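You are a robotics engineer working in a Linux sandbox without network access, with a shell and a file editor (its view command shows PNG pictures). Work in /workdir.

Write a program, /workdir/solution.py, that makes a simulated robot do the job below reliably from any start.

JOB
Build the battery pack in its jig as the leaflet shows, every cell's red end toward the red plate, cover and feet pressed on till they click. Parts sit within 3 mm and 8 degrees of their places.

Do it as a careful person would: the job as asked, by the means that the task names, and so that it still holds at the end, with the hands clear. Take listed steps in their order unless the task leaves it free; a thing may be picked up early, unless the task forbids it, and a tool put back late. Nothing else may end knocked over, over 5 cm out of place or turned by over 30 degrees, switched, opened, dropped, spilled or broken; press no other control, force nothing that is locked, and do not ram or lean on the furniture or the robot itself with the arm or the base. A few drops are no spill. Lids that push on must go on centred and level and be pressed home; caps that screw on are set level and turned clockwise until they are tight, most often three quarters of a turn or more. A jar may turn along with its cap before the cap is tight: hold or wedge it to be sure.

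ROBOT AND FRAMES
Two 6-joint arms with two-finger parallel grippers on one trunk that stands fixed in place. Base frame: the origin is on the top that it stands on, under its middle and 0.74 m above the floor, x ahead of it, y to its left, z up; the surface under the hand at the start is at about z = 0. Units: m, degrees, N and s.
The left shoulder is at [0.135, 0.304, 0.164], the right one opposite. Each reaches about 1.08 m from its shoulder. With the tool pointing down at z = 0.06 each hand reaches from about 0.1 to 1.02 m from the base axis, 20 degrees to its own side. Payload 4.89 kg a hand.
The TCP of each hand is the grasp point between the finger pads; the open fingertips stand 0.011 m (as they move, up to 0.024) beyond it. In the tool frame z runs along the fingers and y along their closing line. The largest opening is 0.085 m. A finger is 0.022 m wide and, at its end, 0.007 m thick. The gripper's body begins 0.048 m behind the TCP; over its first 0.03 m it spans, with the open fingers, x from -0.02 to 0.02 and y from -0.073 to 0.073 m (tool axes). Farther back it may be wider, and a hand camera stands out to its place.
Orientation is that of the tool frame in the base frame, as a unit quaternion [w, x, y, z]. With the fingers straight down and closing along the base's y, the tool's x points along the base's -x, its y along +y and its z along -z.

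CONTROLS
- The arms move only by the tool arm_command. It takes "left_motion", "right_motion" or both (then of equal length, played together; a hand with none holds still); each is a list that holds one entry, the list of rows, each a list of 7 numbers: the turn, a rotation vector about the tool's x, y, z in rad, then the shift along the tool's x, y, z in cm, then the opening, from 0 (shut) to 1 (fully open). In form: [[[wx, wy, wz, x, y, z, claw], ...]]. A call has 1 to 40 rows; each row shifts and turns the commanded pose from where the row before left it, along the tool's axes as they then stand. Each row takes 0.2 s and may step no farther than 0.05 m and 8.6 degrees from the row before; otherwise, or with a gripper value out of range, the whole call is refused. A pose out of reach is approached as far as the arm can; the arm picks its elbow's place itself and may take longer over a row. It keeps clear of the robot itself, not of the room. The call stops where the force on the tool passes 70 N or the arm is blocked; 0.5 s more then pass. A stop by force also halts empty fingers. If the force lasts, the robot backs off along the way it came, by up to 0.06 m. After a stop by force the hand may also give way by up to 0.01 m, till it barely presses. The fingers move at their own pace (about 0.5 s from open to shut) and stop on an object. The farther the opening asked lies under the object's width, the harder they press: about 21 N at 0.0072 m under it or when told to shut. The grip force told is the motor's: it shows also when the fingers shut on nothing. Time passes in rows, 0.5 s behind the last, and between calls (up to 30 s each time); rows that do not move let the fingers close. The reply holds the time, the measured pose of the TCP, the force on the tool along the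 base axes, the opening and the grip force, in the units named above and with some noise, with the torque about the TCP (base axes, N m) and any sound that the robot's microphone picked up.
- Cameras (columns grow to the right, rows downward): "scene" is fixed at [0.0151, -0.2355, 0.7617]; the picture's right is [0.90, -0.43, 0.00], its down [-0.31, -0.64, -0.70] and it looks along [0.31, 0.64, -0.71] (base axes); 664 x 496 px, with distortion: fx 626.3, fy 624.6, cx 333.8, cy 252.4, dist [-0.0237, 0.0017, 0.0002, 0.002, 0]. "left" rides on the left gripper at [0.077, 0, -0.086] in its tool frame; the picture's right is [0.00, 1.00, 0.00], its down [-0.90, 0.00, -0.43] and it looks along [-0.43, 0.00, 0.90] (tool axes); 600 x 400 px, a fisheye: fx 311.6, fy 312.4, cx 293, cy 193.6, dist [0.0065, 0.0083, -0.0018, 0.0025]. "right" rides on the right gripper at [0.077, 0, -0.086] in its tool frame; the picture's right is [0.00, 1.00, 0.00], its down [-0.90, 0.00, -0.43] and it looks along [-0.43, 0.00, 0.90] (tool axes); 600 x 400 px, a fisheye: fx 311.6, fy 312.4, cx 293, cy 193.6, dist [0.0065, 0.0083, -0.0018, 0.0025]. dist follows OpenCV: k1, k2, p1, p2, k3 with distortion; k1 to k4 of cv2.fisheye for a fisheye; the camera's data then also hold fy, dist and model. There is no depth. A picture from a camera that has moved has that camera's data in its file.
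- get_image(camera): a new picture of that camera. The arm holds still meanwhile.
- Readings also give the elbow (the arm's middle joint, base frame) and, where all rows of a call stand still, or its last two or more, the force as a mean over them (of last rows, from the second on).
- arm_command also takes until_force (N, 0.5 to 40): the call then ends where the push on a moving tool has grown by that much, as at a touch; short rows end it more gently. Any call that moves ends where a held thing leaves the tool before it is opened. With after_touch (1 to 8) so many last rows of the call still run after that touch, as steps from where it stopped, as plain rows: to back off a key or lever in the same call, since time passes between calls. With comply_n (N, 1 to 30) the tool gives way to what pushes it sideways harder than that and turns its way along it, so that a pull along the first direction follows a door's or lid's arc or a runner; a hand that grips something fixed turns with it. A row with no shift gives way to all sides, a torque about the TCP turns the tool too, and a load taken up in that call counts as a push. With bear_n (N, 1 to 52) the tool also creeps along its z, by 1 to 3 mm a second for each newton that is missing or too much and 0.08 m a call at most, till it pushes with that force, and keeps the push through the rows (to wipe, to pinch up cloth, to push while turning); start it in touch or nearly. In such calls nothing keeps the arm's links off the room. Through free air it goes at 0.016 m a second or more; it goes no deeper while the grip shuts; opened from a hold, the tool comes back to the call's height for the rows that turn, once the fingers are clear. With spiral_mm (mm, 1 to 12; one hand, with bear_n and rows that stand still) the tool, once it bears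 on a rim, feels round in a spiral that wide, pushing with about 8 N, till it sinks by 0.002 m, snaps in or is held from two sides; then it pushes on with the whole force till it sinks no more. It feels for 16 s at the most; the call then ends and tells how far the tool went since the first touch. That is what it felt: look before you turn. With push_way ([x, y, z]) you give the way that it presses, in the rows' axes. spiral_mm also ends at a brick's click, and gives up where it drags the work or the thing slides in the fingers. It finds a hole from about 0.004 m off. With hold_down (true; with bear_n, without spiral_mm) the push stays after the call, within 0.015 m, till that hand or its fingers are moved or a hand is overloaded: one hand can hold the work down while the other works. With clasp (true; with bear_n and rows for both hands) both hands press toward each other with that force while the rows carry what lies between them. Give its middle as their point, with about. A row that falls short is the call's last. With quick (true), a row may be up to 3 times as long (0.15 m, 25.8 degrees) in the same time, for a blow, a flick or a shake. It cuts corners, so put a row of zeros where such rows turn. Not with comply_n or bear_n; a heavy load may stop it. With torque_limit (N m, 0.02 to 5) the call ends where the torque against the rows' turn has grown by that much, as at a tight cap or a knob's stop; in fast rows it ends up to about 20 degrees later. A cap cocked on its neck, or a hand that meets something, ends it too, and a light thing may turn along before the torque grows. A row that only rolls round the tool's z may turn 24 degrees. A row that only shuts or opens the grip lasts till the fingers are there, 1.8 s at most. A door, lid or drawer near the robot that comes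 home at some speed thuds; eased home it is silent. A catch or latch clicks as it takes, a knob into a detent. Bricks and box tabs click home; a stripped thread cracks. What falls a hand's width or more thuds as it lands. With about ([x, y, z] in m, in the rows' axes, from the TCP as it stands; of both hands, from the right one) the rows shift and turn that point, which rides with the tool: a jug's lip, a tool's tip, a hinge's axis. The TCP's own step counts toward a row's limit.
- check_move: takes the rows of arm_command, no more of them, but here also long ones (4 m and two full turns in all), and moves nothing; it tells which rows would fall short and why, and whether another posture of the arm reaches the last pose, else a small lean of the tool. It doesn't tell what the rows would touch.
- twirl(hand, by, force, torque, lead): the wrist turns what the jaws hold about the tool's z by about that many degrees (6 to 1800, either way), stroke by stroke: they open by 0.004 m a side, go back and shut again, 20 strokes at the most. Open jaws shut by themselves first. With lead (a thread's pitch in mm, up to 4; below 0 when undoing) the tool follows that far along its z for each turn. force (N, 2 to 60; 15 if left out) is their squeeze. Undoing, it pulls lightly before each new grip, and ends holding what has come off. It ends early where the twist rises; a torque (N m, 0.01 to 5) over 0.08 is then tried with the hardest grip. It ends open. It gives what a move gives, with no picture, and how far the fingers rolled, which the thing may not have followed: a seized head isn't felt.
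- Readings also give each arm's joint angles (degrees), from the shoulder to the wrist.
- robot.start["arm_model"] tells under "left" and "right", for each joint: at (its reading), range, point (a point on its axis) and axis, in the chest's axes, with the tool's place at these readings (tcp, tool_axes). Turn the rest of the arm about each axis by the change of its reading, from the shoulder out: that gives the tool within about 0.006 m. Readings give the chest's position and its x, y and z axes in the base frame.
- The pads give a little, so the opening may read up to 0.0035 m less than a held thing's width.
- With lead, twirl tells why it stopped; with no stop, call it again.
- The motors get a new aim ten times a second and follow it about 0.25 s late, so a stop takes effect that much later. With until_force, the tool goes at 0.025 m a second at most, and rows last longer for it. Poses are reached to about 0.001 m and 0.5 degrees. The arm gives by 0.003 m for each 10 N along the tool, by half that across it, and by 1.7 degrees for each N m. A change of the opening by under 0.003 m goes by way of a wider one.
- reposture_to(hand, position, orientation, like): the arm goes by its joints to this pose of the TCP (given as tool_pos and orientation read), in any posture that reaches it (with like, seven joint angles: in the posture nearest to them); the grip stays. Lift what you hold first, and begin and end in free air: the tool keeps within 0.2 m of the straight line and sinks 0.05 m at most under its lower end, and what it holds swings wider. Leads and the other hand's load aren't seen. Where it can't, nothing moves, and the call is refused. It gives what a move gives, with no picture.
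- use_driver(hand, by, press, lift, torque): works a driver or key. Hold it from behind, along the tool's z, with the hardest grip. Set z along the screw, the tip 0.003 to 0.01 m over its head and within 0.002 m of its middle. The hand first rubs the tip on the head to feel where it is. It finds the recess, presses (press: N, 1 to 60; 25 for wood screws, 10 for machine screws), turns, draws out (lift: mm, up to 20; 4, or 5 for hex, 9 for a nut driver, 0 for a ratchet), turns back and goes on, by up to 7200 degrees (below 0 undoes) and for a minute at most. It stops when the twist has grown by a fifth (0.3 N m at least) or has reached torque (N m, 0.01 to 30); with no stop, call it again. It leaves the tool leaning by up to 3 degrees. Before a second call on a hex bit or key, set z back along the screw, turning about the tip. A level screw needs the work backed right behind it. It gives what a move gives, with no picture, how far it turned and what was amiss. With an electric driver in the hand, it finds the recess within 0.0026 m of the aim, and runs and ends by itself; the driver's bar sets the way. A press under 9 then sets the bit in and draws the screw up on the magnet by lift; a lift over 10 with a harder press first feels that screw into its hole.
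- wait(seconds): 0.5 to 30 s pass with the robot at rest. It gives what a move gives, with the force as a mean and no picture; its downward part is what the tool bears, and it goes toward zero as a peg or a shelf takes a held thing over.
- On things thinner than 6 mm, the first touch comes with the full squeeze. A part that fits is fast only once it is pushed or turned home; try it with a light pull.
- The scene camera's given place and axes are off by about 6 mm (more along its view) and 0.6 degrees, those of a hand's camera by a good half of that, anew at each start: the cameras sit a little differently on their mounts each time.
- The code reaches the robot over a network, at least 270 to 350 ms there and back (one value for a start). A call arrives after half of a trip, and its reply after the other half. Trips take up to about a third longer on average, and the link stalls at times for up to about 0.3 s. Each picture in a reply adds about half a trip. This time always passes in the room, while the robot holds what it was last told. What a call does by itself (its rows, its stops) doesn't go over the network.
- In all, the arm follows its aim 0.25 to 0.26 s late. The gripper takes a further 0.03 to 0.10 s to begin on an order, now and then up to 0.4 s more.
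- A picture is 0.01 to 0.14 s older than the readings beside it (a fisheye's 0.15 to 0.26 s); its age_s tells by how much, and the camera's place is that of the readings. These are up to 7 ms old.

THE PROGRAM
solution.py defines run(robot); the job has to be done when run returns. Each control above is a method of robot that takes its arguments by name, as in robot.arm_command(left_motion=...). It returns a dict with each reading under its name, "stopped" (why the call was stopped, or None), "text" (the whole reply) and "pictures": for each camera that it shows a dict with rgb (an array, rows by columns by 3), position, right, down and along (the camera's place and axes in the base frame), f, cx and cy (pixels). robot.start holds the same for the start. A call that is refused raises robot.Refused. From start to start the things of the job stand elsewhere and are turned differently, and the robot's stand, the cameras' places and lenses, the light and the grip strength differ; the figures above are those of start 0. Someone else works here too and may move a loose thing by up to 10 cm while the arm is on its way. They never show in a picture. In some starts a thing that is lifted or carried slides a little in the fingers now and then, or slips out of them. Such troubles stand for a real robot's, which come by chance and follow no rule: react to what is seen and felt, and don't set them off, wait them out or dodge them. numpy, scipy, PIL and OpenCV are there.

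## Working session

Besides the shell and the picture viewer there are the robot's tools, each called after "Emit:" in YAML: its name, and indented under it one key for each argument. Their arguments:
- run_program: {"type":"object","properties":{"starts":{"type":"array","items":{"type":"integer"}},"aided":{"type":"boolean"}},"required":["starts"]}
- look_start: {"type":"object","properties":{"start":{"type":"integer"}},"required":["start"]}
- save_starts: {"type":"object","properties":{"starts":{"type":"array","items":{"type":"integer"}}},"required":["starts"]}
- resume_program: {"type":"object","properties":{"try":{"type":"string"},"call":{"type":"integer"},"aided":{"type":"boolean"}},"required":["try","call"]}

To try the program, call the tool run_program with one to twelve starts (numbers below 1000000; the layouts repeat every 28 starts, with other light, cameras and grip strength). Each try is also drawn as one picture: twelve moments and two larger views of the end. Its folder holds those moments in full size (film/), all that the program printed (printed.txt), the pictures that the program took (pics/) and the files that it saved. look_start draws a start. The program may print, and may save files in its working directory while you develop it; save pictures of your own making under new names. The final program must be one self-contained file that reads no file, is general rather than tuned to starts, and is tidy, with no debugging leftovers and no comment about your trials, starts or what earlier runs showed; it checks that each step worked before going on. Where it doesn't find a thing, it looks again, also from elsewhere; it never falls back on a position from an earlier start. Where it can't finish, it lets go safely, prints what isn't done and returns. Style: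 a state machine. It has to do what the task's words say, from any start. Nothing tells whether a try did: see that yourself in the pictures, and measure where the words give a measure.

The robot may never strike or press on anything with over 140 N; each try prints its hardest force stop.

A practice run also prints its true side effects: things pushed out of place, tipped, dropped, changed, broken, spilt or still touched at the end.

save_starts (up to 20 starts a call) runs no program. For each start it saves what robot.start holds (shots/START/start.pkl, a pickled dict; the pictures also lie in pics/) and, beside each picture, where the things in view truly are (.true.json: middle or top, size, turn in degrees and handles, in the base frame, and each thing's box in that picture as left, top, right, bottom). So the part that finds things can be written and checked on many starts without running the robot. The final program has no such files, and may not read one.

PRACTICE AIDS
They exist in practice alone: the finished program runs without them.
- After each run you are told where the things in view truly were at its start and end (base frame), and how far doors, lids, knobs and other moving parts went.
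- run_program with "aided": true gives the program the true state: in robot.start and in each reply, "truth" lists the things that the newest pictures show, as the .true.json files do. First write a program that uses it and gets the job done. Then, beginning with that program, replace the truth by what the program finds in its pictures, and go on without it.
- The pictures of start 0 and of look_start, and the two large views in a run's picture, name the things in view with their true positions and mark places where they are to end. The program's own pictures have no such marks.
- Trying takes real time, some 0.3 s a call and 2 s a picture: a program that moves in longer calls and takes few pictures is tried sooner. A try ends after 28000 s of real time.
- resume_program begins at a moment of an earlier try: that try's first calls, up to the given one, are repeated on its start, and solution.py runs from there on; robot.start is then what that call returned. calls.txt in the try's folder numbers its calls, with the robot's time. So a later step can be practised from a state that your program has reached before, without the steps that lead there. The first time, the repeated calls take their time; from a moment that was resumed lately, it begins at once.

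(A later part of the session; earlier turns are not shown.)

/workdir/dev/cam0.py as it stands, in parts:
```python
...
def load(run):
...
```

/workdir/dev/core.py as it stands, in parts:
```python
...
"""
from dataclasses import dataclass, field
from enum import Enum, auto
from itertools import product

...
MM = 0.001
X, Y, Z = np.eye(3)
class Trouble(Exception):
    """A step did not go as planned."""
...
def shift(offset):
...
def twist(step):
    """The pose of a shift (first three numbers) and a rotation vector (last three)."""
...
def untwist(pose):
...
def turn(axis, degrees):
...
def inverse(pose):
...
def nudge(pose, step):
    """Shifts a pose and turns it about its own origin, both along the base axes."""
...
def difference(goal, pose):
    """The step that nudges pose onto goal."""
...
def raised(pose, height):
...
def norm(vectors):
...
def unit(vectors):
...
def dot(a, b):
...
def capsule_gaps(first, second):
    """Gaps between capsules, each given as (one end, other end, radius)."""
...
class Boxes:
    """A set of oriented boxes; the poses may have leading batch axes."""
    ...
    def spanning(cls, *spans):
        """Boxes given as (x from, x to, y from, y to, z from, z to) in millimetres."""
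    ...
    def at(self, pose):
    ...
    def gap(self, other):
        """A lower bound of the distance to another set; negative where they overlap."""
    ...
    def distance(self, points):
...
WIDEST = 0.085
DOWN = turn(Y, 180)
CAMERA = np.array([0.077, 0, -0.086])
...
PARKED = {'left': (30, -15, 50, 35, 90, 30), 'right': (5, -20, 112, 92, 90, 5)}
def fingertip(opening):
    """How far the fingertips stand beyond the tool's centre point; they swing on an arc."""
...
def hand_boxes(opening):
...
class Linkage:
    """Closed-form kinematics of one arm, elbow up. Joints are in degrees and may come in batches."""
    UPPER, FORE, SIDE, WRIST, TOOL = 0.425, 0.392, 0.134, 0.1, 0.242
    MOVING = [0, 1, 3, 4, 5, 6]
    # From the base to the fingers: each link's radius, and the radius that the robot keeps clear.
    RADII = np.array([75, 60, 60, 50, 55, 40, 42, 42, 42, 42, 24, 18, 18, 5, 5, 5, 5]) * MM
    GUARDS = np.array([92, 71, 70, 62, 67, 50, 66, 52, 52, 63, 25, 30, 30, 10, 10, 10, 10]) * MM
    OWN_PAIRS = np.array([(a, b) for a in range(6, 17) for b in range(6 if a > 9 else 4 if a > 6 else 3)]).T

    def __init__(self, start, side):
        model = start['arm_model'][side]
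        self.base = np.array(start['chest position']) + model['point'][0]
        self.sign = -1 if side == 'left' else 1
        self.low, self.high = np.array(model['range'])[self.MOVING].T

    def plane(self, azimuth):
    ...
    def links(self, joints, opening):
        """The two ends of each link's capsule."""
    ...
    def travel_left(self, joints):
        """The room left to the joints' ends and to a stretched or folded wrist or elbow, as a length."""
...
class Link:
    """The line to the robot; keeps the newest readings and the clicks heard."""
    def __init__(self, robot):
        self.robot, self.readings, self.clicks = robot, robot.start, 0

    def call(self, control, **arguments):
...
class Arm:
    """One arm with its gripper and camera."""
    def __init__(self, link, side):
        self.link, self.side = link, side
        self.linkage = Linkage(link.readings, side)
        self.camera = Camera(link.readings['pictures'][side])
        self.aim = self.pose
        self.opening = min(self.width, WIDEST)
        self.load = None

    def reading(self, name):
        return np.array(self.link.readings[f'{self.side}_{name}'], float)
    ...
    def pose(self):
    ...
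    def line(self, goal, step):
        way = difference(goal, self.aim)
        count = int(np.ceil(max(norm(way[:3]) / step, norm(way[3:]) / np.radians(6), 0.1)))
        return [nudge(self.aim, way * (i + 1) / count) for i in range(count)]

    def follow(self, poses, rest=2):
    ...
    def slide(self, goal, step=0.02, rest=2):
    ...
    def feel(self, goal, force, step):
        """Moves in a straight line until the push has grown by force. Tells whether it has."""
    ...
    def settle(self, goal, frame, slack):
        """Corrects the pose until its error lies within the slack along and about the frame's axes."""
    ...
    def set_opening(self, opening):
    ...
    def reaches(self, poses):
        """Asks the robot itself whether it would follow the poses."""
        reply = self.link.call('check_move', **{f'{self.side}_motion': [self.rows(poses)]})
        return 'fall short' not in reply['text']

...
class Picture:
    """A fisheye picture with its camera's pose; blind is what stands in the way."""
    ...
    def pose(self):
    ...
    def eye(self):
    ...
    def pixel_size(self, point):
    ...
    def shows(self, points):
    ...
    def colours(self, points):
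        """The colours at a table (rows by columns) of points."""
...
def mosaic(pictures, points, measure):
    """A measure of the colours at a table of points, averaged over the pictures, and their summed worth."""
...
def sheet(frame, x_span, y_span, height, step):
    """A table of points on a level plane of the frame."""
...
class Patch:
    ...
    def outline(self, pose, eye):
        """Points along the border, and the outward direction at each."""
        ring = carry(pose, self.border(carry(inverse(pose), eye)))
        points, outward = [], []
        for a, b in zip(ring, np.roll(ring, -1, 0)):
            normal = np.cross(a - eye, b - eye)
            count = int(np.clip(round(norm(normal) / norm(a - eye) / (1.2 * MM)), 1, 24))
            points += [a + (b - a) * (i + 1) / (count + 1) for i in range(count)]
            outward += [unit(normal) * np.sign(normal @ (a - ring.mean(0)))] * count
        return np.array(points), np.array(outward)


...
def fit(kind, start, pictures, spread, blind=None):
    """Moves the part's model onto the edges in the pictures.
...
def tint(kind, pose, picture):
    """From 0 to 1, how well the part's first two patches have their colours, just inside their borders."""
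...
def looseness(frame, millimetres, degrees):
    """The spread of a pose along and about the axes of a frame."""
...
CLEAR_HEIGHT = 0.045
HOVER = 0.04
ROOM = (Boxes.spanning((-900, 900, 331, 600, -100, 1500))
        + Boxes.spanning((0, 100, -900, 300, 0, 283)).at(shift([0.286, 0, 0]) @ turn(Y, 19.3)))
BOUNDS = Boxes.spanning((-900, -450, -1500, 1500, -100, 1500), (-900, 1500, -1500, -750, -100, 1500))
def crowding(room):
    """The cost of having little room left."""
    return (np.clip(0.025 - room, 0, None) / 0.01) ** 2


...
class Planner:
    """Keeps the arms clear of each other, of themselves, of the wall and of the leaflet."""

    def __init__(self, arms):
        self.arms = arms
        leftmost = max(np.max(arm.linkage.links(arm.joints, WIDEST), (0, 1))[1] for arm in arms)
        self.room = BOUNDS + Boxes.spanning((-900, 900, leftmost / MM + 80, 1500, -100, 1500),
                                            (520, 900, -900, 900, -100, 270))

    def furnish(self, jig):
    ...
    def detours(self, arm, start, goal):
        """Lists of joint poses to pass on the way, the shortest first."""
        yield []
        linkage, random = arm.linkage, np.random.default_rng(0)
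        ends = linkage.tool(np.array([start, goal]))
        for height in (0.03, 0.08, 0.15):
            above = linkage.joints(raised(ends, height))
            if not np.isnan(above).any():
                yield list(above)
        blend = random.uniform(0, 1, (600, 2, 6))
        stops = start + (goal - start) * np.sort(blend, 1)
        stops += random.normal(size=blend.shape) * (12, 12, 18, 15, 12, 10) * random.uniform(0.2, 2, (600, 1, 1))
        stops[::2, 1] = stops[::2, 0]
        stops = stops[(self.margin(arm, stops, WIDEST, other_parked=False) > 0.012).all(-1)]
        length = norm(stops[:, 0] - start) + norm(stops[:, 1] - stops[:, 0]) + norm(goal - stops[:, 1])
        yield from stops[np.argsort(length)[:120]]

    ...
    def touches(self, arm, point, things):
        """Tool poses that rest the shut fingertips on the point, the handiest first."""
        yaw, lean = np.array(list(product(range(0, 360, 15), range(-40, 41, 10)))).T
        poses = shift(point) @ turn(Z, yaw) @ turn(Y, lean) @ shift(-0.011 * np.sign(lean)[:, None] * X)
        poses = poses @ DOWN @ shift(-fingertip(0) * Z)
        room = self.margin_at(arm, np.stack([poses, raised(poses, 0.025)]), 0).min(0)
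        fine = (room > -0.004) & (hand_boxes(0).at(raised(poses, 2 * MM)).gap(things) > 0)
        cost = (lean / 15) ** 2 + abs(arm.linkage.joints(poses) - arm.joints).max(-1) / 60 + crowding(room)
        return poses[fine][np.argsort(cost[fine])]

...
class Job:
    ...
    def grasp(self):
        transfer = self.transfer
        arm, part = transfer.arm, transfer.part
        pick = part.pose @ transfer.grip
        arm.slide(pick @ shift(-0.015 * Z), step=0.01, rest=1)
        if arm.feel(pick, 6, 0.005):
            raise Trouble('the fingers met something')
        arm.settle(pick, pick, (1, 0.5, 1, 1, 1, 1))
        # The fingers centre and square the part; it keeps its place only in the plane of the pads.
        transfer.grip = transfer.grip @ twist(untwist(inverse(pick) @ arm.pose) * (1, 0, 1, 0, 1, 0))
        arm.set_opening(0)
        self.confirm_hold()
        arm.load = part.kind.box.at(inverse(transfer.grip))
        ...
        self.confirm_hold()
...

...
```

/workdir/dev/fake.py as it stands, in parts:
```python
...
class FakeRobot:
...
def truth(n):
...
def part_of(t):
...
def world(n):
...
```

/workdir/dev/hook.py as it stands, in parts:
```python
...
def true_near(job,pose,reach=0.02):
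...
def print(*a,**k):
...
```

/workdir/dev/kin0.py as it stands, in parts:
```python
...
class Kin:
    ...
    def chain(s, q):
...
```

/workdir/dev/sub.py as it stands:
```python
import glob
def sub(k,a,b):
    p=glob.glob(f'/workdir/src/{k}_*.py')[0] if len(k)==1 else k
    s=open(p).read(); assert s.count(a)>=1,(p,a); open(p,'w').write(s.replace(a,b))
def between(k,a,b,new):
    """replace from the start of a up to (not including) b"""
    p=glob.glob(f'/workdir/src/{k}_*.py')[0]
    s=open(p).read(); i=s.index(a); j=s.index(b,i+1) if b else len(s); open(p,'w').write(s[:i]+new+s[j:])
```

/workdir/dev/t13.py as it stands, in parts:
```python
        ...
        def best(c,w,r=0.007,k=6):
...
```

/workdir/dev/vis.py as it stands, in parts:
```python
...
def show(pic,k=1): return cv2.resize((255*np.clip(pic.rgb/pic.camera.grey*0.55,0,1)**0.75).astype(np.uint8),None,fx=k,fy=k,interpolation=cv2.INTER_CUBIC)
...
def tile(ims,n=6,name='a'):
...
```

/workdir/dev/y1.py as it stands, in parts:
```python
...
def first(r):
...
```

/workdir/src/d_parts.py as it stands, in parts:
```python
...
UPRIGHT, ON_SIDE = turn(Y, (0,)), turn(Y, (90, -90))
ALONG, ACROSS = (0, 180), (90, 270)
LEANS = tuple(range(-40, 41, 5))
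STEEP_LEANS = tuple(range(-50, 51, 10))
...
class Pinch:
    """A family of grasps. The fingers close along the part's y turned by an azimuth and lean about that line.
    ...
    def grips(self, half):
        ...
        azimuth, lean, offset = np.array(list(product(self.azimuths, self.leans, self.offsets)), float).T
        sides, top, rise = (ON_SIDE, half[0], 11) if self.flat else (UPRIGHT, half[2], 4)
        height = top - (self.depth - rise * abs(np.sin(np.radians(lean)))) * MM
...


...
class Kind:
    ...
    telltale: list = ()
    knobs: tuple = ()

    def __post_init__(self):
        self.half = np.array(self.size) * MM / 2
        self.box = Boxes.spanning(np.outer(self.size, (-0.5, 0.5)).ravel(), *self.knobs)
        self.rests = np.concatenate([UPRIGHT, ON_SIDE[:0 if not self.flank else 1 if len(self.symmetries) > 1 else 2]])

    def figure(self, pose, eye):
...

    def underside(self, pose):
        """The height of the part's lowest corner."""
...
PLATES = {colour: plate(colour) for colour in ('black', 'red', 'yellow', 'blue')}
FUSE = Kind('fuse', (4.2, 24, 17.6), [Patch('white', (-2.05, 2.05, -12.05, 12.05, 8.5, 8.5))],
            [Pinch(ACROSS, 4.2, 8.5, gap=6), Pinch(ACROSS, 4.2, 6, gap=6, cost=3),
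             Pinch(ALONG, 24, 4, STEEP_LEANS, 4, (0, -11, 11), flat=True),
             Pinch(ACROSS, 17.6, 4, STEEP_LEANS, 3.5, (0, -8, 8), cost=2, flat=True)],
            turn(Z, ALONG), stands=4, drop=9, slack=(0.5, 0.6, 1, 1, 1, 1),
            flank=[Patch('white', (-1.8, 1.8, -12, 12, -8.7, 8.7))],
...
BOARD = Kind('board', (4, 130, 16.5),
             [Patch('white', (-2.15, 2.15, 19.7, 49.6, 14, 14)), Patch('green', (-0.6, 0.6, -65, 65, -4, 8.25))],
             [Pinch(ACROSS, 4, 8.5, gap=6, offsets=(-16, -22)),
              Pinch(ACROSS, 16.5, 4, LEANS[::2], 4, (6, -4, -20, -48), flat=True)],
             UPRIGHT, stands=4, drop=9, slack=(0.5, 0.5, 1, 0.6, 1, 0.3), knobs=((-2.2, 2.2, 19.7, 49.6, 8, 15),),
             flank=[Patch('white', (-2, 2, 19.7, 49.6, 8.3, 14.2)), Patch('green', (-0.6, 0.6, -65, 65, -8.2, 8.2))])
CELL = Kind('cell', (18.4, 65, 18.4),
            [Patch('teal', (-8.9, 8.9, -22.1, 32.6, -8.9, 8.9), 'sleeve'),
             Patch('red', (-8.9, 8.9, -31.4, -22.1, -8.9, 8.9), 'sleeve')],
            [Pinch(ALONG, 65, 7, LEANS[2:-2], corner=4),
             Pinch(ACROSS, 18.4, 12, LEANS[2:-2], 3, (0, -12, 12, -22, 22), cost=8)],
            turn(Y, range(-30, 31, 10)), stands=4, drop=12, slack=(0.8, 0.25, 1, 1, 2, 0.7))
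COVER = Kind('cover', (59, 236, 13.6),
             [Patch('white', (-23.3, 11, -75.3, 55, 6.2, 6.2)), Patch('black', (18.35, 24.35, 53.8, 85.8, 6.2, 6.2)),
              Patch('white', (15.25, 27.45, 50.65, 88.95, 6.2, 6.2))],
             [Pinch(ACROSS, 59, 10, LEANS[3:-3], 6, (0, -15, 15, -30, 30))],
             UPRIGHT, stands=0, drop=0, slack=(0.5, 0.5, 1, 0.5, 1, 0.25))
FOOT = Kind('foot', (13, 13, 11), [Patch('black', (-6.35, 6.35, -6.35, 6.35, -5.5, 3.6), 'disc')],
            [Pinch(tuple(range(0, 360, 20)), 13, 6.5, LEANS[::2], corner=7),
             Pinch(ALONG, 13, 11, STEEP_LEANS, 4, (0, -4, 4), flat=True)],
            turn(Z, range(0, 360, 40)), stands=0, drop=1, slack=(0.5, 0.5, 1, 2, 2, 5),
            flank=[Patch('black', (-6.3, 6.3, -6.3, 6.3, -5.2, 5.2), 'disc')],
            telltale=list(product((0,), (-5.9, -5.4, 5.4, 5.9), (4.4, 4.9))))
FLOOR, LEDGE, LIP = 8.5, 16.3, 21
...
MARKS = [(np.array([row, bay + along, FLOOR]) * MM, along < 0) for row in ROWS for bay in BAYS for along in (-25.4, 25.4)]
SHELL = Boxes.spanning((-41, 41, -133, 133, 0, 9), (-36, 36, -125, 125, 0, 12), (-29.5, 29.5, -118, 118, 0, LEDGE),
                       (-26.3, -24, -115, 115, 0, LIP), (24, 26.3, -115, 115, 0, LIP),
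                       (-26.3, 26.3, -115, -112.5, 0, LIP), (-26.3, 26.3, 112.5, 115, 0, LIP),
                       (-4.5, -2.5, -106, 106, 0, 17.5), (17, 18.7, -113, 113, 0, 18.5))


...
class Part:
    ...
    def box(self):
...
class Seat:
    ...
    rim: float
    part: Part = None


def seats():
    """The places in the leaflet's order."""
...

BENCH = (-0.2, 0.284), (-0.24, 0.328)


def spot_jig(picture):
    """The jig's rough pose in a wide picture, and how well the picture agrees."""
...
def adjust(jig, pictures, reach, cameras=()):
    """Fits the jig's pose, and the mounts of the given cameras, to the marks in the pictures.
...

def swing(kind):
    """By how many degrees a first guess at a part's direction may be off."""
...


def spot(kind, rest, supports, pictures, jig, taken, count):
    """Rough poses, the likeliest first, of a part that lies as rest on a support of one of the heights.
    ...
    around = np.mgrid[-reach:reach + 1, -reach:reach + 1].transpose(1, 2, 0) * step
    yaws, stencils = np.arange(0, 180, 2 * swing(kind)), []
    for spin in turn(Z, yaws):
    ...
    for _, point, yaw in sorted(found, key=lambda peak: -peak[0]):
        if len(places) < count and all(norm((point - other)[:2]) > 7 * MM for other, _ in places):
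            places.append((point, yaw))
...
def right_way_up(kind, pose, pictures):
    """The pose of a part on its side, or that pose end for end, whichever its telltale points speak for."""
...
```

```bash
cd /workdir; cat runs/016_start11/out.txt | cut -c1-230 | head -80
```

```text
calibrated left 5 51 0.11 [ 3.2 -1.   2.3 -1.4  0.9 -4. ] [240.2 219.7   0.    0.    0.    1.9]
calibrated right 5 50 0.29 [-5.3 -0.5 -3.  -8.1  6.5  1.9] [240.9 220.5   0.    0.    0.   -3.8]
cell [0.82 0.81 0.81 0.8  0.76 0.75 0.64 0.63 0.63 0.62 0.6 ]
cover [0. 0.]
red plate [0.83 0.83]
yellow plate [0.68]
blue plate [0.88 0.88]
board [0.63 0.46 0.34 0.34]
fuse [0.87 0.27 0.22 0.16 0.16 0.02 0.  ]
black plate [0.6  0.2  0.19 0.09 0.08 0.   0.  ]
foot [0.77 0.75 0.17]
cover [0.77 0.43]
black plate right hover [-0.6 -0.3 -8.5] 1.0 0.7 [('black co', [1, 0, 0], 0, 9.0), ('contact ', [1, 0, -8], 0, -81.0)]
  w 0.0051 in hand [ -0.2  -0.4   0.1  -0.4 -11.5  -6. ] 0.3 0.27 jig 7 [-0.  0.] [('black co', [1, 0, 0], 1, 90.0)]
  insert 4.0 [[-0.6, 0.4, 4.4]] [-0.6  0.4  4.4] clicks 0
  seated [ -0.    3.2  -0.1 -31.4   0.3 -10.2] 0.35 0.72 [('black co', [0, 1, 0], 0, 90.0)] []
red plate right hover [-1.2 -0.5 -2.1] 1.0 0.83 [('red cont', [0, 0, 0], 0, 9.0)]
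  w 0.0054 in hand [ 0.3  0.1 -0.2  0.5  7.   2.3] 0.3 0.75 jig 7 [-0.3  0.3] [('red cont', [0, 0, 0], 2, -90.0)]
  insert 4.0 [[0.4, 0.0, 5.3]] [0.4 0.  5.3] clicks 0
  seated [ -0.   -0.6   0.6 -75.3  -7.7 -11.6] 0.85 0.92 [('red cont', [0, 0, 0], 0, -90.0)] []
yellow plate right hover [-0.   0.2 -0.1] 1.0 0.89 [('yellow c', [0, 0, 0], 0, 9.0)]
  w 0.0052 in hand [  2.3  -0.1   0.4   0.  -12.6   0.1] 0.31 0.64 jig 10 [0.9 0.2] [('yellow c', [1, 0, 0], 2, 90.0)]
  insert 0.5 [[-0.7, -0.3, 0.1]] [-0.7 -0.3  0.1] clicks 0
  seated [ 0.7 -0.  -0.1 49.6 -1.5  4.3] 0.67 0.88 [('yellow c', [-1, 0, 0], 0, 90.0)] []
blue plate right hover [-0.8  0.5 -5.4] 1.0 0.85 [('blue con', [1, -1, 0], 0, 9.0)]
  w 0.0052 in hand [ 0.2  0.1 -0.2  1.2  6.2  1.9] 0.29 0.81 jig 8 [-0.6  0.2] [('blue con', [1, 0, 0], 2, 90.0)]
  insert 0.5 [[-0.5, 0.1, 0.5]] [-0.5  0.1  0.5] clicks 0
  seated [  0.    0.6   0.5 -66.4  -2.7   9. ] 0.86 0.92 [('blue con', [0, 0, 0], 4, 90.0)] [('blu', 4), ('yel', 8)]
board right hover [-0.9  0.1 -1.4] 1.0 0.83 [('green pr', [0, 0, 4], 0, -85.0)]
  w 0.0039 in hand [  1.5  -0.2   0.6  -1.2 -22.6  -3.7] 0.17 0.92 jig 4 [0.1 0.1] [('green pr', [1, 0, 3], 1, -90.0)]
  insert 5.5 [[0.0, 0.0, 5.2]] [0.  0.  5.2] clicks 0
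  press [-0.3] clicks 0
  seated [-0.5  0.   0.4  7.2 26.3 -3.4] 0.77 0.88 [('green pr', [-1, 0, 3], 0, -90.0)] [('yel', 8)]
fuse right hover [ 0.7 -0.1  7.5] 1.0 1.0 [('white th', [0, 0, 0], 0, -81.0)]
  w 0.0038 in hand [ 0.  0. -0. -0. -0. -0.] 0 0 jig 1 [ 0. -0.] [('white th', [0, 1, 0], 1, -90.0)]
  insert 4.5 [[-0.1, 0.4, 5.7]] [-0.1  0.4  5.7] clicks 0
  press [-0.] clicks 0
  seated [ 0.6  0.5  0.5  5.5  7.2 -1. ] 1.0 0.95 [('white th', [0, 1, 1], 0, -90.0)] [('yel', 8)]
back cell 1 right hover [ 0. -0.  2.] 1.0 0.94 [('teal lit', [-1, 0, 0], 0, -175.0)]
  w 0.0651 in hand [ 0.7 -0.9  1.1 -0.1  0.  -4.4] 0.77 0.91 jig 6 [ 0.4 -0.1] [('teal lit', [0, 0, 0], 3, -90.0)]
  insert 8.0 [[0.1, 1.1, 9.4]] [-0.5  0.   8.8] clicks 0
  press [4.3 3.6 3.3 3.9] clicks 0
  seated [  0.    0.1  -0.3 -12.   -0.3   4.8] 0.7 0.94 [('teal lit', [0, 0, 0], 7, -90.0)] [('bla', 4), ('yel', 8)]
back cell 2 right hover [-0.2  0.   0.4] 1.0 0.94 [('teal lit', [0, 0, 0], 0, -175.0)]
  w 0.0653 in hand [ 1.3 -0.6  1.2 -0.4  0.  -1.4] 0.76 0.93 jig 5 [0.9 0.4] [('teal lit', [1, 0, -1], 0, -90.0)]
  insert 8.0 [[-0.7, -0.8, 8.0]] [-0.9  0.2  8. ] clicks 0
  press [ 3.8 -0.1] clicks 0
  seated [ -0.6  -0.1  -0.7 -21.7  -0.4   9.9] 0.69 0.94 [('teal lit', [-1, 0, 0], 4, -90.0)] [('bla', 4), ('yel', 8)]
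back cell 3 right hover [-0.5 -0.  -0.4] 1.0 0.96 [('teal lit', [0, 0, 0], 0, 5.0)]
  w 0.0653 in hand [ 0.7  0.6  0.4  1.1 -0.2 -1.2] 0.76 0.95 jig 7 [-0.4  0.6] [('teal lit', [0, 0, 0], 2, -90.0)]
  insert 8.0 [[0.2, -0.4, 9.1]] [ 0.3 -0.3  8.1] clicks 0
  press [-0.1] clicks 0
  seated [  0.4  -0.1  -0.1 -14.9   0.1  -0.7] 0.72 0.98 [('teal lit', [1, 0, 0], 7, -90.0)] [('bla', 4)]
front cell 1 right hover [-0.3 -0.4  1. ] 1.0 0.96 [('teal lit', [0, 1, 0], 0, 5.0)]
  w 0.0651 in hand [-0.2  0.3  0.3 -0.2 -0.1  2. ] 0.76 0.9 jig 5 [-0.6  0.3] [('teal lit', [1, 1, 0], 1, -90.0)]
  insert 8.0 [[0.4, -0.2, 7.9]] [ 0.4 -0.2  7.9] clicks 0
  press [-0.4] clicks 0
  seated [ -0.7   0.5  -0.9 -21.   -0.2  -3.2] 0.66 0.94 [('teal lit', [0, 1, 0], 7, -90.0)] []
front cell 2 right hover [ 0.  -0.1  1.7] 1.0 0.96 [('teal lit', [0, 0, 0], 0, 5.0)]
  w 0.0648 in hand [ 0.3  0.4  0.4 -0.3 -0.1  2.2] 0.76 0.95 jig 2 [-0.  0.] [('teal lit', [1, 1, 0], 0, -90.0)]
  insert 8.0 [[0.4, 0.2, 8.3]] [0.4 0.2 8.3] clicks 0
  press [-0.4] clicks 0
  seated [ -0.7   0.5  -0.9 -31.    0.  -10. ] 0.66 0.97 [('teal lit', [0, 1, 0], 7, -90.0)] []
front cell 3 right hover [0.1 0.2 5.2] 1.0 0.96 [('teal lit', [-1, 0, 0], 0, 5.0)]
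  w 0.0645 in hand [ 0.3  0.6  0.8 -1.1 -0.6  7.2] 0.75 0.89 jig 2 [-0.  0.] [('teal lit', [0, 1, 0], 0, -90.0)]
  insert 8.0 [[0.1, 0.1, 8.1]] [0.1 0.1 8.1] clicks 0
  press [ 3.6 -0.4] clicks 0
  seated [ -0.4  -0.2  -0.5 -11.    0.1  -1.1] 0.67 0.98 [('teal lit', [0, 0, 0], 7, -90.0)] []
cover right hover [-0.6  1.  -2.5] 1.0 0.86 [('pack cov', [0, -1, 2], 0, -88.0)]
  w 0.0582 in hand [  1.5  -1.   -0.2  -3.9 -14.3   2.4] 0.7 0.99 jig 0 [0. 0.] [('pack cov', [1, -1, 2], 0, -90.0)]
  insert 0.0 [[-0.6, 0.5, -0.4]] [-0.6  0.5 -0.4] clicks 1
  press [0.1] clicks 1
  seated [ 0.3 -0.4  0.1 11.2  3.8  1.8] 0.57 0.99 [('pack cov', [-1, 0, 2], 0, -90.0)] [('yel', 5)]
foot 1 right hover [-0.6  0.2 -0.8] 1.0 0.99 [('pack foo', [1, 0, 0], 0, -60.0)]
  w 0.0128 in hand [ 0.4 -0.1  0.2  0.1  0.7 -0. ] 0.36 0.6 jig 0 [0. 0.] [('pack foo', [0, 0, 0], 0, -10.0)]
  insert 0.0 [[-1.4, -0.6, 0.0]] [-1.4 -0.6  0. ] clicks 2
  press [-0.] clicks 2
  seated [-0.5 -1.1  0.2 -8.9  2.9  0.4] 1.0 0.43 [('pack foo', [-1, 0, 1], 0, -9.0)] [('yel', 4)]
foot 2 right hover [-0.4 -1.   1.8] 1.0 0.98 [('pack foo', [1, 1, 0], 0, -65.0)]
  w 0.0129 in hand [  0.3  -0.4  -0.3   0.2 -27.3  -0.2] 0.45 0.8 jig 0 [0. 0.] [('pack foo', [0, 1, 1], 1, 5.0)]
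```

```bash
cd /workdir/dev; python3 - <<'E'
from fake import *
import collections
D=collections.defaultdict(list); O=collections.defaultdict(list)
for n in range(28):
    J,parts=world(n)
    for p in parts: D[p.kind.name].append(p.pose[:2,3]-J[:2,3])
    for t in truth(n):
        if not part_of(t): O[t['name']].append([*(np.array(t['centre'][:2])-J[:2,3]),t['foot_top_z'][1],*t['size'][:2]])
for k,v in D.items(): print(k,len(v),np.min(v,0).round(3),np.max(v,0).round(3))
for k,v in O.items(): print(k,len(v),np.min(v,0).round(3),np.max(v,0).round(3))
print(np.array(sorted(map(tuple,np.round(D['foot'],2)),key=lambda p:p[1])).T)
for n in range(28):
    st=FakeRobot(n).start; L=Link(FakeRobot(n)); o=[]
    for side in ('left','right'):
        arm=Arm(L,side); pic=Picture(st['pictures'][side],arm.camera,hand_boxes(arm.width).at(arm.pose))
        jig,score=spot_jig(pic); r=[adjust(jig@turn(Z,y),[pic],5*MM) for y in ALONG]
        o.append(f"{side} {score:.2f} marks {r[0][1]},{r[1][1]} err {norm(jig[:2,3]-world(n)[0][:2,3])*1000:.0f}")
    print(n,*o)
E
```

```text
black plate 28 [-0.005  0.187] [0.107 0.264]
blue plate 28 [-0.079  0.175] [0.031 0.269]
yellow plate 28 [0.032 0.184] [0.146 0.269]
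red plate 28 [-0.042  0.181] [0.068 0.259]
board 28 [ 0.145 -0.055] [0.177 0.036]
fuse 28 [0.069 0.172] [0.185 0.276]
cell 168 [ 0.083 -0.157] [0.119 0.13 ]
cover 28 [ 0.212 -0.047] [0.24  0.036]
foot 56 [0.101 0.094] [0.273 0.308]
battery leaflet 2 [0.38  0.024 0.265 0.42  0.193] [0.382 0.035 0.265 0.42  0.193]
contact rack 17 [0.002 0.187 0.01  0.064 0.196] [0.106 0.264 0.01  0.064 0.196]
slim netbook battery 4 [ 0.227 -0.275  0.011  0.15   0.052] [ 0.227 -0.275  0.011  0.15   0.052]
netbook leaflet 3 [ 0.374 -0.5    0.265  0.42   0.193] [ 0.374 -0.5    0.265  0.42   0.193]
blower fan 2 [ 0.138 -0.232  0.01   0.053  0.05 ] [ 0.138 -0.232  0.01   0.053  0.05 ]
[[0.15 0.1  0.14 0.26 0.18 0.13 0.12 0.16 0.26 0.23 0.23 0.26 0.24 0.22 0.15 0.17 0.22 0.23 0.26 0.24 0.22 0.26 0.26 0.2  0.25 0.24 0.24 0.16 0.2  0.17 0.24 0.27 0.25 0.17 0.24 0.21 0.23 0.23 0.26
  0.21 0.25 0.14 0.17 0.2  0.19 0.2  0.16 0.22 0.12 0.12 0.19 0.13 0.16 0.16 0.12 0.11]
 [0.09 0.1  0.11 0.12 0.12 0.12 0.12 0.13 0.13 0.15 0.16 0.16 0.16 0.16 0.16 0.17 0.18 0.18 0.18 0.19 0.19 0.19 0.2  0.2  0.22 0.23 0.23 0.23 0.23 0.24 0.25 0.25 0.25 0.25 0.26 0.26 0.27 0.27 0.27
  0.27 0.28 0.28 0.28 0.28 0.28 0.29 0.29 0.29 0.3  0.3  0.3  0.3  0.3  0.31 0.31 0.31]]
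0 left 0.75 marks 10,0 err 4 right 0.18 marks 0,0 err 546
1 left 0.53 marks 6,0 err 2 right 0.60 marks 7,0 err 9
2 left 0.67 marks 10,0 err 2 right 0.20 marks 0,0 err 649
3 left 0.68 marks 9,0 err 4 right 0.48 marks 7,0 err 4
4 left 0.71 marks 10,0 err 6 right 0.17 marks 0,0 err 530
5 left 0.77 marks 10,0 err 2 right 0.61 marks 6,0 err 2
6 left 0.72 marks 10,0 err 3 right 0.20 marks 0,0 err 661
7 left 0.60 marks 8,0 err 4 right 0.21 marks 0,0 err 543
8 left 0.57 marks 7,0 err 5 right 0.21 marks 0,0 err 542
9 left 0.36 marks 3,0 err 4 right 0.52 marks 5,0 err 4
10 left 0.67 marks 10,0 err 9 right 0.61 marks 7,0 err 7
11 left 0.60 marks 9,0 err 4 right 0.55 marks 6,0 err 3
12 left 0.52 marks 6,0 err 5 right 0.18 marks 1,1 err 579
13 left 0.64 marks 10,0 err 3 right 0.60 marks 6,0 err 3
14 left 0.72 marks 10,0 err 4 right 0.23 marks 0,0 err 661
15 left 0.47 marks 6,0 err 3 right 0.22 marks 0,0 err 539
16 left 0.46 marks 4,0 err 6 right 0.20 marks 0,0 err 816
17 left 0.71 marks 12,0 err 4 right 0.55 marks 6,0 err 4
18 left 0.54 marks 5,0 err 8 right 0.21 marks 0,0 err 580
19 left 0.62 marks 10,0 err 3 right 0.22 marks 0,0 err 682
20 left 0.51 marks 6,0 err 6 right 0.54 marks 6,0 err 9
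21 left 0.73 marks 10,0 err 4 right 0.58 marks 6,0 err 0
22 left 0.49 marks 7,0 err 3 right 0.23 marks 0,1 err 616
23 left 0.72 marks 10,0 err 3 right 0.22 marks 0,0 err 654
24 left 0.62 marks 9,0 err 10 right 0.16 marks 0,0 err 678
25 left 0.73 marks 10,0 err 2 right 0.18 marks 0,0 err 536
26 left 0.55 marks 6,0 err 5 right 0.61 marks 7,0 err 6
27 left 0.65 marks 10,0 err 3 right 0.52 marks 5,0 err 4
```

```bash
cd /workdir/dev; python3 - <<'E'
from y1 import *
ims=[]
for r in '15_12 15_3 15_4 15_5 15_6 15_7 16_0 16_10 16_11 16_13 16_17 16_2 16_8 16_9'.split():
    s,P=first(r); pts=sheet(s['jig'],(0.15,0.43),(0.1,0.36),0.003,0.00125)
    m=[mosaic(P,pts,lambda rgb:rgb[...,i]) for i in range(3)]
    im=np.uint8(np.clip(np.stack([x[0] for x in m],-1)*0.55,0,1)**0.75*255)
    for y in (0.25,0.3): im[::6,int((y-0.1)/0.00125)]=(255,0,0)
    im[int((0.286-0.15)/0.00125),::6]=(255,0,0)
    im=np.ascontiguousarray(im[::-1,::-1]); cv2.putText(im,r,(2,14),0,0.45,(255,255,0)); ims.append(im)
tile(ims,7)
E
```

```text
(no output)
```

View /workdir/view/a.png

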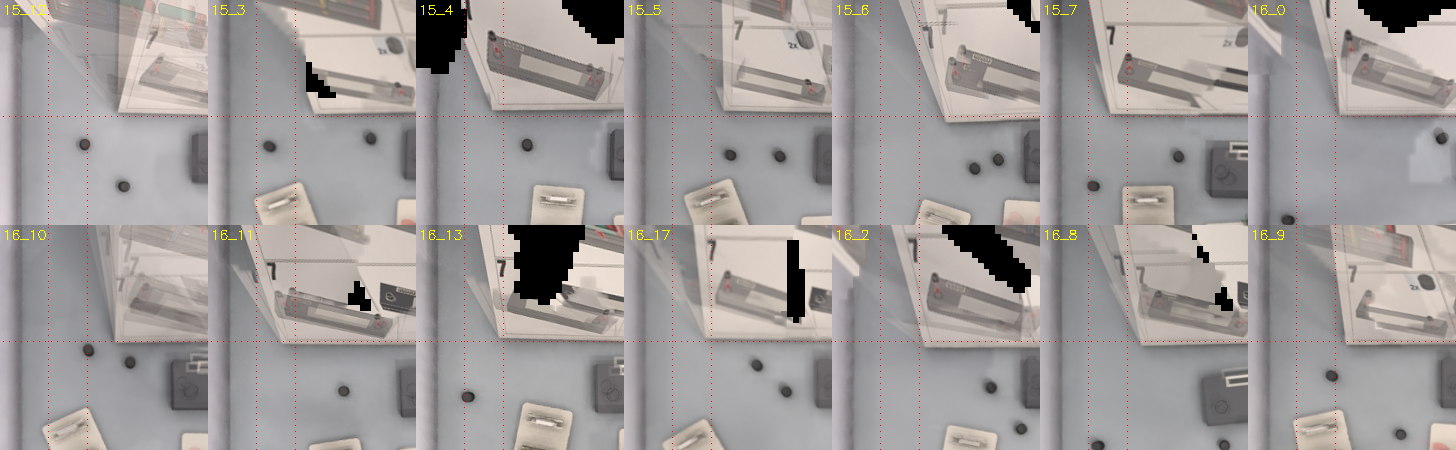

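```bash
cd /workdir; cat > src/e_planner.py <<'E'
# ---------------------------------------------------------------- planning

CLEAR_HEIGHT = 0.045
HOVER = 0.04
BOUNDS = Boxes.spanning((-900, -450, -1500, 1500, -100, 1500), (-900, 1500, -1500, -750, -100, 1500))
TRUNK = Boxes.spanning((-300, 80, -220, 220, -100, 130))


def crowding(room):
    """The cost of having little room left."""
    return np.where(room > -0.003, (np.clip(0.025 - room, 0, None) / 0.01) ** 2, np.inf)


def cheapest(costs, count):
    """The indices of so many of the lowest finite costs."""
    order = np.argsort(costs, None)[:count]
    return zip(*np.unravel_index(order[np.isfinite(costs.ravel()[order])], costs.shape))


@dataclass
class Hold:
    """How an arm holds a part: grip is the tool's pose in the part's frame. It is let go by drop over target."""
    arm: Arm
    pinch: Pinch
    grip: np.ndarray
    cost: float
    target: np.ndarray = None
    drop: float = 0

    def hand(self):
        """The room that the hand takes, in the part's frame, as it comes, shuts, opens and goes."""
        opened = hand_boxes(self.pinch.opening)
        return (opened + opened.at(shift(-0.015 * Z)) + hand_boxes(self.pinch.width * MM)).at(self.grip)


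class Planner:
    """Keeps the arms clear of each other, of themselves, of the wall and of the leaflet."""

    def __init__(self, arms):
        self.arms, self.mishaps = arms, {arm: [] for arm in arms}
        leftmost = max(np.max(arm.linkage.links(arm.joints, WIDEST), (0, 1))[1] for arm in arms)
        self.room = BOUNDS + Boxes.spanning((-900, 900, leftmost / MM + 80, 1500, -100, 1500),
                                            (520, 900, -900, 900, -100, 270))

    def furnish(self, jig):
        self.room = BOUNDS + ROOM.at(jig)

    def other(self, arm):
        return self.arms[1 - self.arms.index(arm)]

    def margin(self, arm, joints, opening, their_joints=None, hands_meet=False):
        """The least room left anywhere, in metres. The other arm is parked unless its joints are given."""
        linkage, guards, other = arm.linkage, Linkage.GUARDS, self.other(arm)
        spare = linkage.travel_left(joints)
        valid = spare > 0
        a, b = linkage.links(joints[valid], opening)
        i, j = Linkage.OWN_PAIRS
        own = capsule_gaps((a[:, i], b[:, i], guards[i]), (a[:, j], b[:, j], guards[j])).min(-1)
        theirs = np.broadcast_to(PARKED[other.side] if their_joints is None else their_joints, joints.shape)
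        between = capsule_gaps((a[:, :, None], b[:, :, None], guards[:, None]),
                               (*other.linkage.links(theirs[valid][:, None], other.opening), guards))
        between[:, Linkage.HAND:, Linkage.HAND:] += hands_meet
        points = a[:, :, None] + (b - a)[:, :, None] * np.linspace(0, 1, 4)[:, None]
        room = (self.room.distance(points).min(-1) - Linkage.RADII).min(-1) - 0.004
        trunk = (TRUNK.distance(points).min(-1) - Linkage.RADII)[:, Linkage.FOREARM:].min(-1)
        bench = (points[..., 2].min(-1) - Linkage.RADII)[:, Linkage.SHOULDER:Linkage.FINGERS].min(-1) - 0.03
        spare[valid] = np.min([spare[valid], own, between.min((-1, -2)), room, trunk, bench], 0)
        return np.nan_to_num(spare, nan=-1)

    def awkwardness(self, arm, stages, opening, steepest=56):
        """The cost of each tool pose of stages[0], which is reached by way of the other stages."""
        tools = stages[0]
        slant = np.degrees(np.arccos(np.clip(-tools[..., 2, 2], -1, 1)))
        costs, fine = np.full(slant.shape, np.inf), slant < steepest
        room = self.margin(arm, arm.linkage.joints(np.stack(stages)[:, fine]), opening).min(0)
        costs[fine] = (slant[fine] / 30) ** 2 + crowding(room)
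        for mishap in self.mishaps[arm]:
            apart = np.hypot(norm((tools - mishap)[..., :3, 3]) / 0.015, norm(norm((tools - mishap)[..., :3, :3])) / 0.6)
            costs += np.where(apart < 0.3, np.inf, 6 * np.exp(-apart ** 2))
        return costs

    # -- ways through the air

    def routes(self, arm, goal):
        """Free ways to the goal joints, the shortest first, each as tool poses a row apart."""
        start, other = arm.linkage.joints(arm.aim), self.other(arm)
        start = arm.joints if np.isnan(start).any() else start
        opening = max(arm.opening, arm.width)
        body = hand_boxes(opening)
        corners = (body if arm.load is None else body + arm.load).corners()
        solid = self.room if other.load is None else self.room + other.load.at(other.pose)

        def rooms(joints):
            tools = arm.linkage.tool(joints)
            points = corners @ np.swapaxes(tools[:, :3, :3], 1, 2) + tools[:, None, :3, 3]
            return np.stack([self.margin(arm, joints, opening, other.joints),
                             points[..., 2].min(-1) - CLEAR_HEIGHT + 0.014, solid.distance(points).min(-1)], -1)

        ends = np.array([start, goal])
        allowed = rooms(ends) - 0.003

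        def free(a, b):
            joints = np.linspace(a, b, int(abs(b - a).max() / 3) + 3)
            away = abs(joints[:, None] - ends).max(-1)[..., None] * 0.0003
            return (rooms(joints) >= np.minimum((allowed + away).min(1), 0.012)).all()

        for stops in self.detours(arm, start, goal):
            stops = [start, *stops, goal]
            if all(free(a, b) for a, b in zip(stops, stops[1:])):
                yield [pose for a, b in zip(stops, stops[1:]) for pose in self.steps(arm, a, b)]

    def detours(self, arm, start, goal):
        """Lists of joint poses to pass on the way, the shortest first."""
        yield []
        linkage, random = arm.linkage, np.random.default_rng(0)
        ends = linkage.tool(np.array([start, goal]))
        for height in (0.03, 0.08, 0.15):
            above = linkage.joints(raised(ends, height))
            if not np.isnan(above).any():
                yield list(above)
        blend = random.uniform(0, 1, (600, 2, 6))
        stops = start + (goal - start) * np.sort(blend, 1)
        stops += random.normal(size=blend.shape) * (12, 12, 18, 15, 12, 10) * random.uniform(0.2, 2, (600, 1, 1))
        stops[::2, 1] = stops[::2, 0]
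        stops = stops[(self.margin(arm, stops, WIDEST, self.other(arm).joints) > 0.012).all(-1)]
        length = norm(stops[:, 0] - start) + norm(stops[:, 1] - stops[:, 0]) + norm(goal - stops[:, 1])
        yield from stops[np.argsort(length)[:120]]

    @staticmethod
    def steps(arm, start, goal):
        for rows in count(1):
            poses = arm.linkage.tool(np.linspace(start, goal, rows + 1))
            moves = untwist(inverse(poses[:-1]) @ poses[1:])
            if norm(moves[:, :3]).max() < 0.04 and norm(moves[:, 3:]).max() < np.radians(7.5):
                return list(poses[1:])

    # -- poses to look and to press from

    def viewpoints(self, arm, target, distance, unlike):
        """Tool poses that put the target before the camera, from other sides than the pictures in unlike."""
        yaw, pitch, roll = np.array(list(product(range(0, 360, 15), (-25, -12, 0, 12, 25), (-25, -12, 0, 12, 25)))).T
        poses = shift(target) @ turn(Z, yaw) @ turn(Y, -pitch) @ turn(X, roll) @ DOWN
        sight = np.array([-np.sin(0.3), 0, np.cos(0.3)])
        poses = poses @ shift(-sight * distance - CAMERA)
        joints, sights = arm.linkage.joints(poses), poses[:, :3, :3] @ sight
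        fine = self.margin(arm, joints, WIDEST) > 0.015
        fine &= hand_boxes(WIDEST).at(poses).corners()[..., 2].min(-1) > CLEAR_HEIGHT
        costs = np.degrees(np.arccos(-sights[:, 2])) / 10 + abs(joints - arm.joints).max(-1) / 60
        for picture in unlike:
            costs += 4 * (poses[:, :3, 1] @ picture.pose[:3, 0] > 0.4)
            costs += 3 * np.exp(-(norm(sights - unit(target - picture.eye)) / 0.3) ** 2)
        return [poses[index] for index in cheapest(np.where(fine, costs, np.inf), 4)]

    def touches(self, arm, point, things):
        """Tool poses that rest the shut fingertips on the point, the handiest first."""
        yaw, lean = np.array(list(product(range(0, 360, 15), range(-40, 41, 10)))).T
        poses = shift(point) @ turn(Z, yaw) @ turn(Y, lean) @ shift(-0.011 * np.sign(lean)[:, None] * X)
        poses = poses @ DOWN @ shift(-fingertip(0) * Z)
        costs = self.awkwardness(arm, [poses, raised(poses, 0.025)], 0) + (lean / 17) ** 2
        costs += abs(arm.linkage.joints(poses) - arm.joints).max(-1) / 60
        fine = hand_boxes(0).at(raised(poses, 2 * MM)).gap(things) > 0
        return [poses[index] for index in cheapest(np.where(fine, costs, np.inf), 4)]

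    # -- ways to hold a part

    def picks(self, arm, pinch, part, things):
        """The pinch's grips, and what it costs to take the part up with each."""
        grips, costs = pinch.grips(part.kind.half)
        tools = part.pose @ grips
        lifted = raised(tools, max(CLEAR_HEIGHT - part.kind.underside(part.pose), 0.02))
        costs = costs + self.awkwardness(arm, [tools, tools @ shift(-HOVER * Z), lifted], pinch.opening)
        grips, costs, tools = (values[np.isfinite(costs)] for values in (grips, costs, tools))
        fine = hand_boxes(pinch.opening).at(tools).gap(things) > MM
        return grips[fine], costs[fine]

    def placings(self, arm, pinch, grips, costs, part, targets, things, most_drop):
        """Holds, with these grips, that put the part on one of the targets and touch no things."""
        tools = targets[:, None] @ grips
        lifted = raised(tools, CLEAR_HEIGHT - part.kind.underside(targets)[:, None])
        costs = costs + self.awkwardness(arm, [tools, lifted], pinch.opening)
        costs += np.nan_to_num(abs(arm.linkage.joints(tools) - arm.linkage.joints(part.pose @ grips)).max(-1)) / 300
        hand = hand_boxes((pinch.width + 4) * MM) + hand_boxes(pinch.width * MM)
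        drops = np.arange(0, most_drop + 0.1, 0.5) * MM
        for t, g in cheapest(costs, 40):
            fits = hand.at(raised(tools[t, g], drops)).gap(things) > 0.7 * MM
            if fits.any():
                drop = drops[fits.argmax()]
                yield Hold(arm, pinch, grips[g], costs[t, g] + drop / (4 * MM), targets[t], drop)

    def carries(self, part, targets, things, most_drop):
        """The holds with which one arm takes the part to one of the targets, best first."""
        holds = [hold for arm, pinch in product(self.arms, part.kind.pinches) for hold in
                 self.placings(arm, pinch, *self.picks(arm, pinch, part, things), part, targets, things, most_drop)]
        return sorted(holds, key=lambda hold: hold.cost)

    def relay(self, part, targets, things):
        """Two holds, if there are any: one takes the part up and hands it to the other, which puts it on a target."""
        kind, pairs = part.kind, []
        for giver, taker in (self.arms, self.arms[::-1]):
            gives = [Hold(giver, pinch, grip, cost) for pinch in kind.pinches
                     for grip, cost in zip(*self.picks(giver, pinch, part, things))]
            takes = [hold for pinch in kind.pinches if not pinch.flat for hold in
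                     self.placings(taker, pinch, *pinch.grips(kind.half), part, targets, things, kind.drop)]
            pairs += product(*(sorted(holds, key=lambda hold: hold.cost)[:30] for holds in (gives, takes)))
        pairs.sort(key=lambda pair: pair[0].cost + pair[1].cost)
        for give, take in islice((pair for pair in pairs if pair[0].hand().gap(pair[1].hand()) > 1.5 * MM), 8):
            give.target = self.meeting(part, give, take)
            if give.target is not None:
                return [give, take]
        return []

    def meeting(self, part, give, take):
        """A pose of the part, low over the bench, at which both arms can hold it."""
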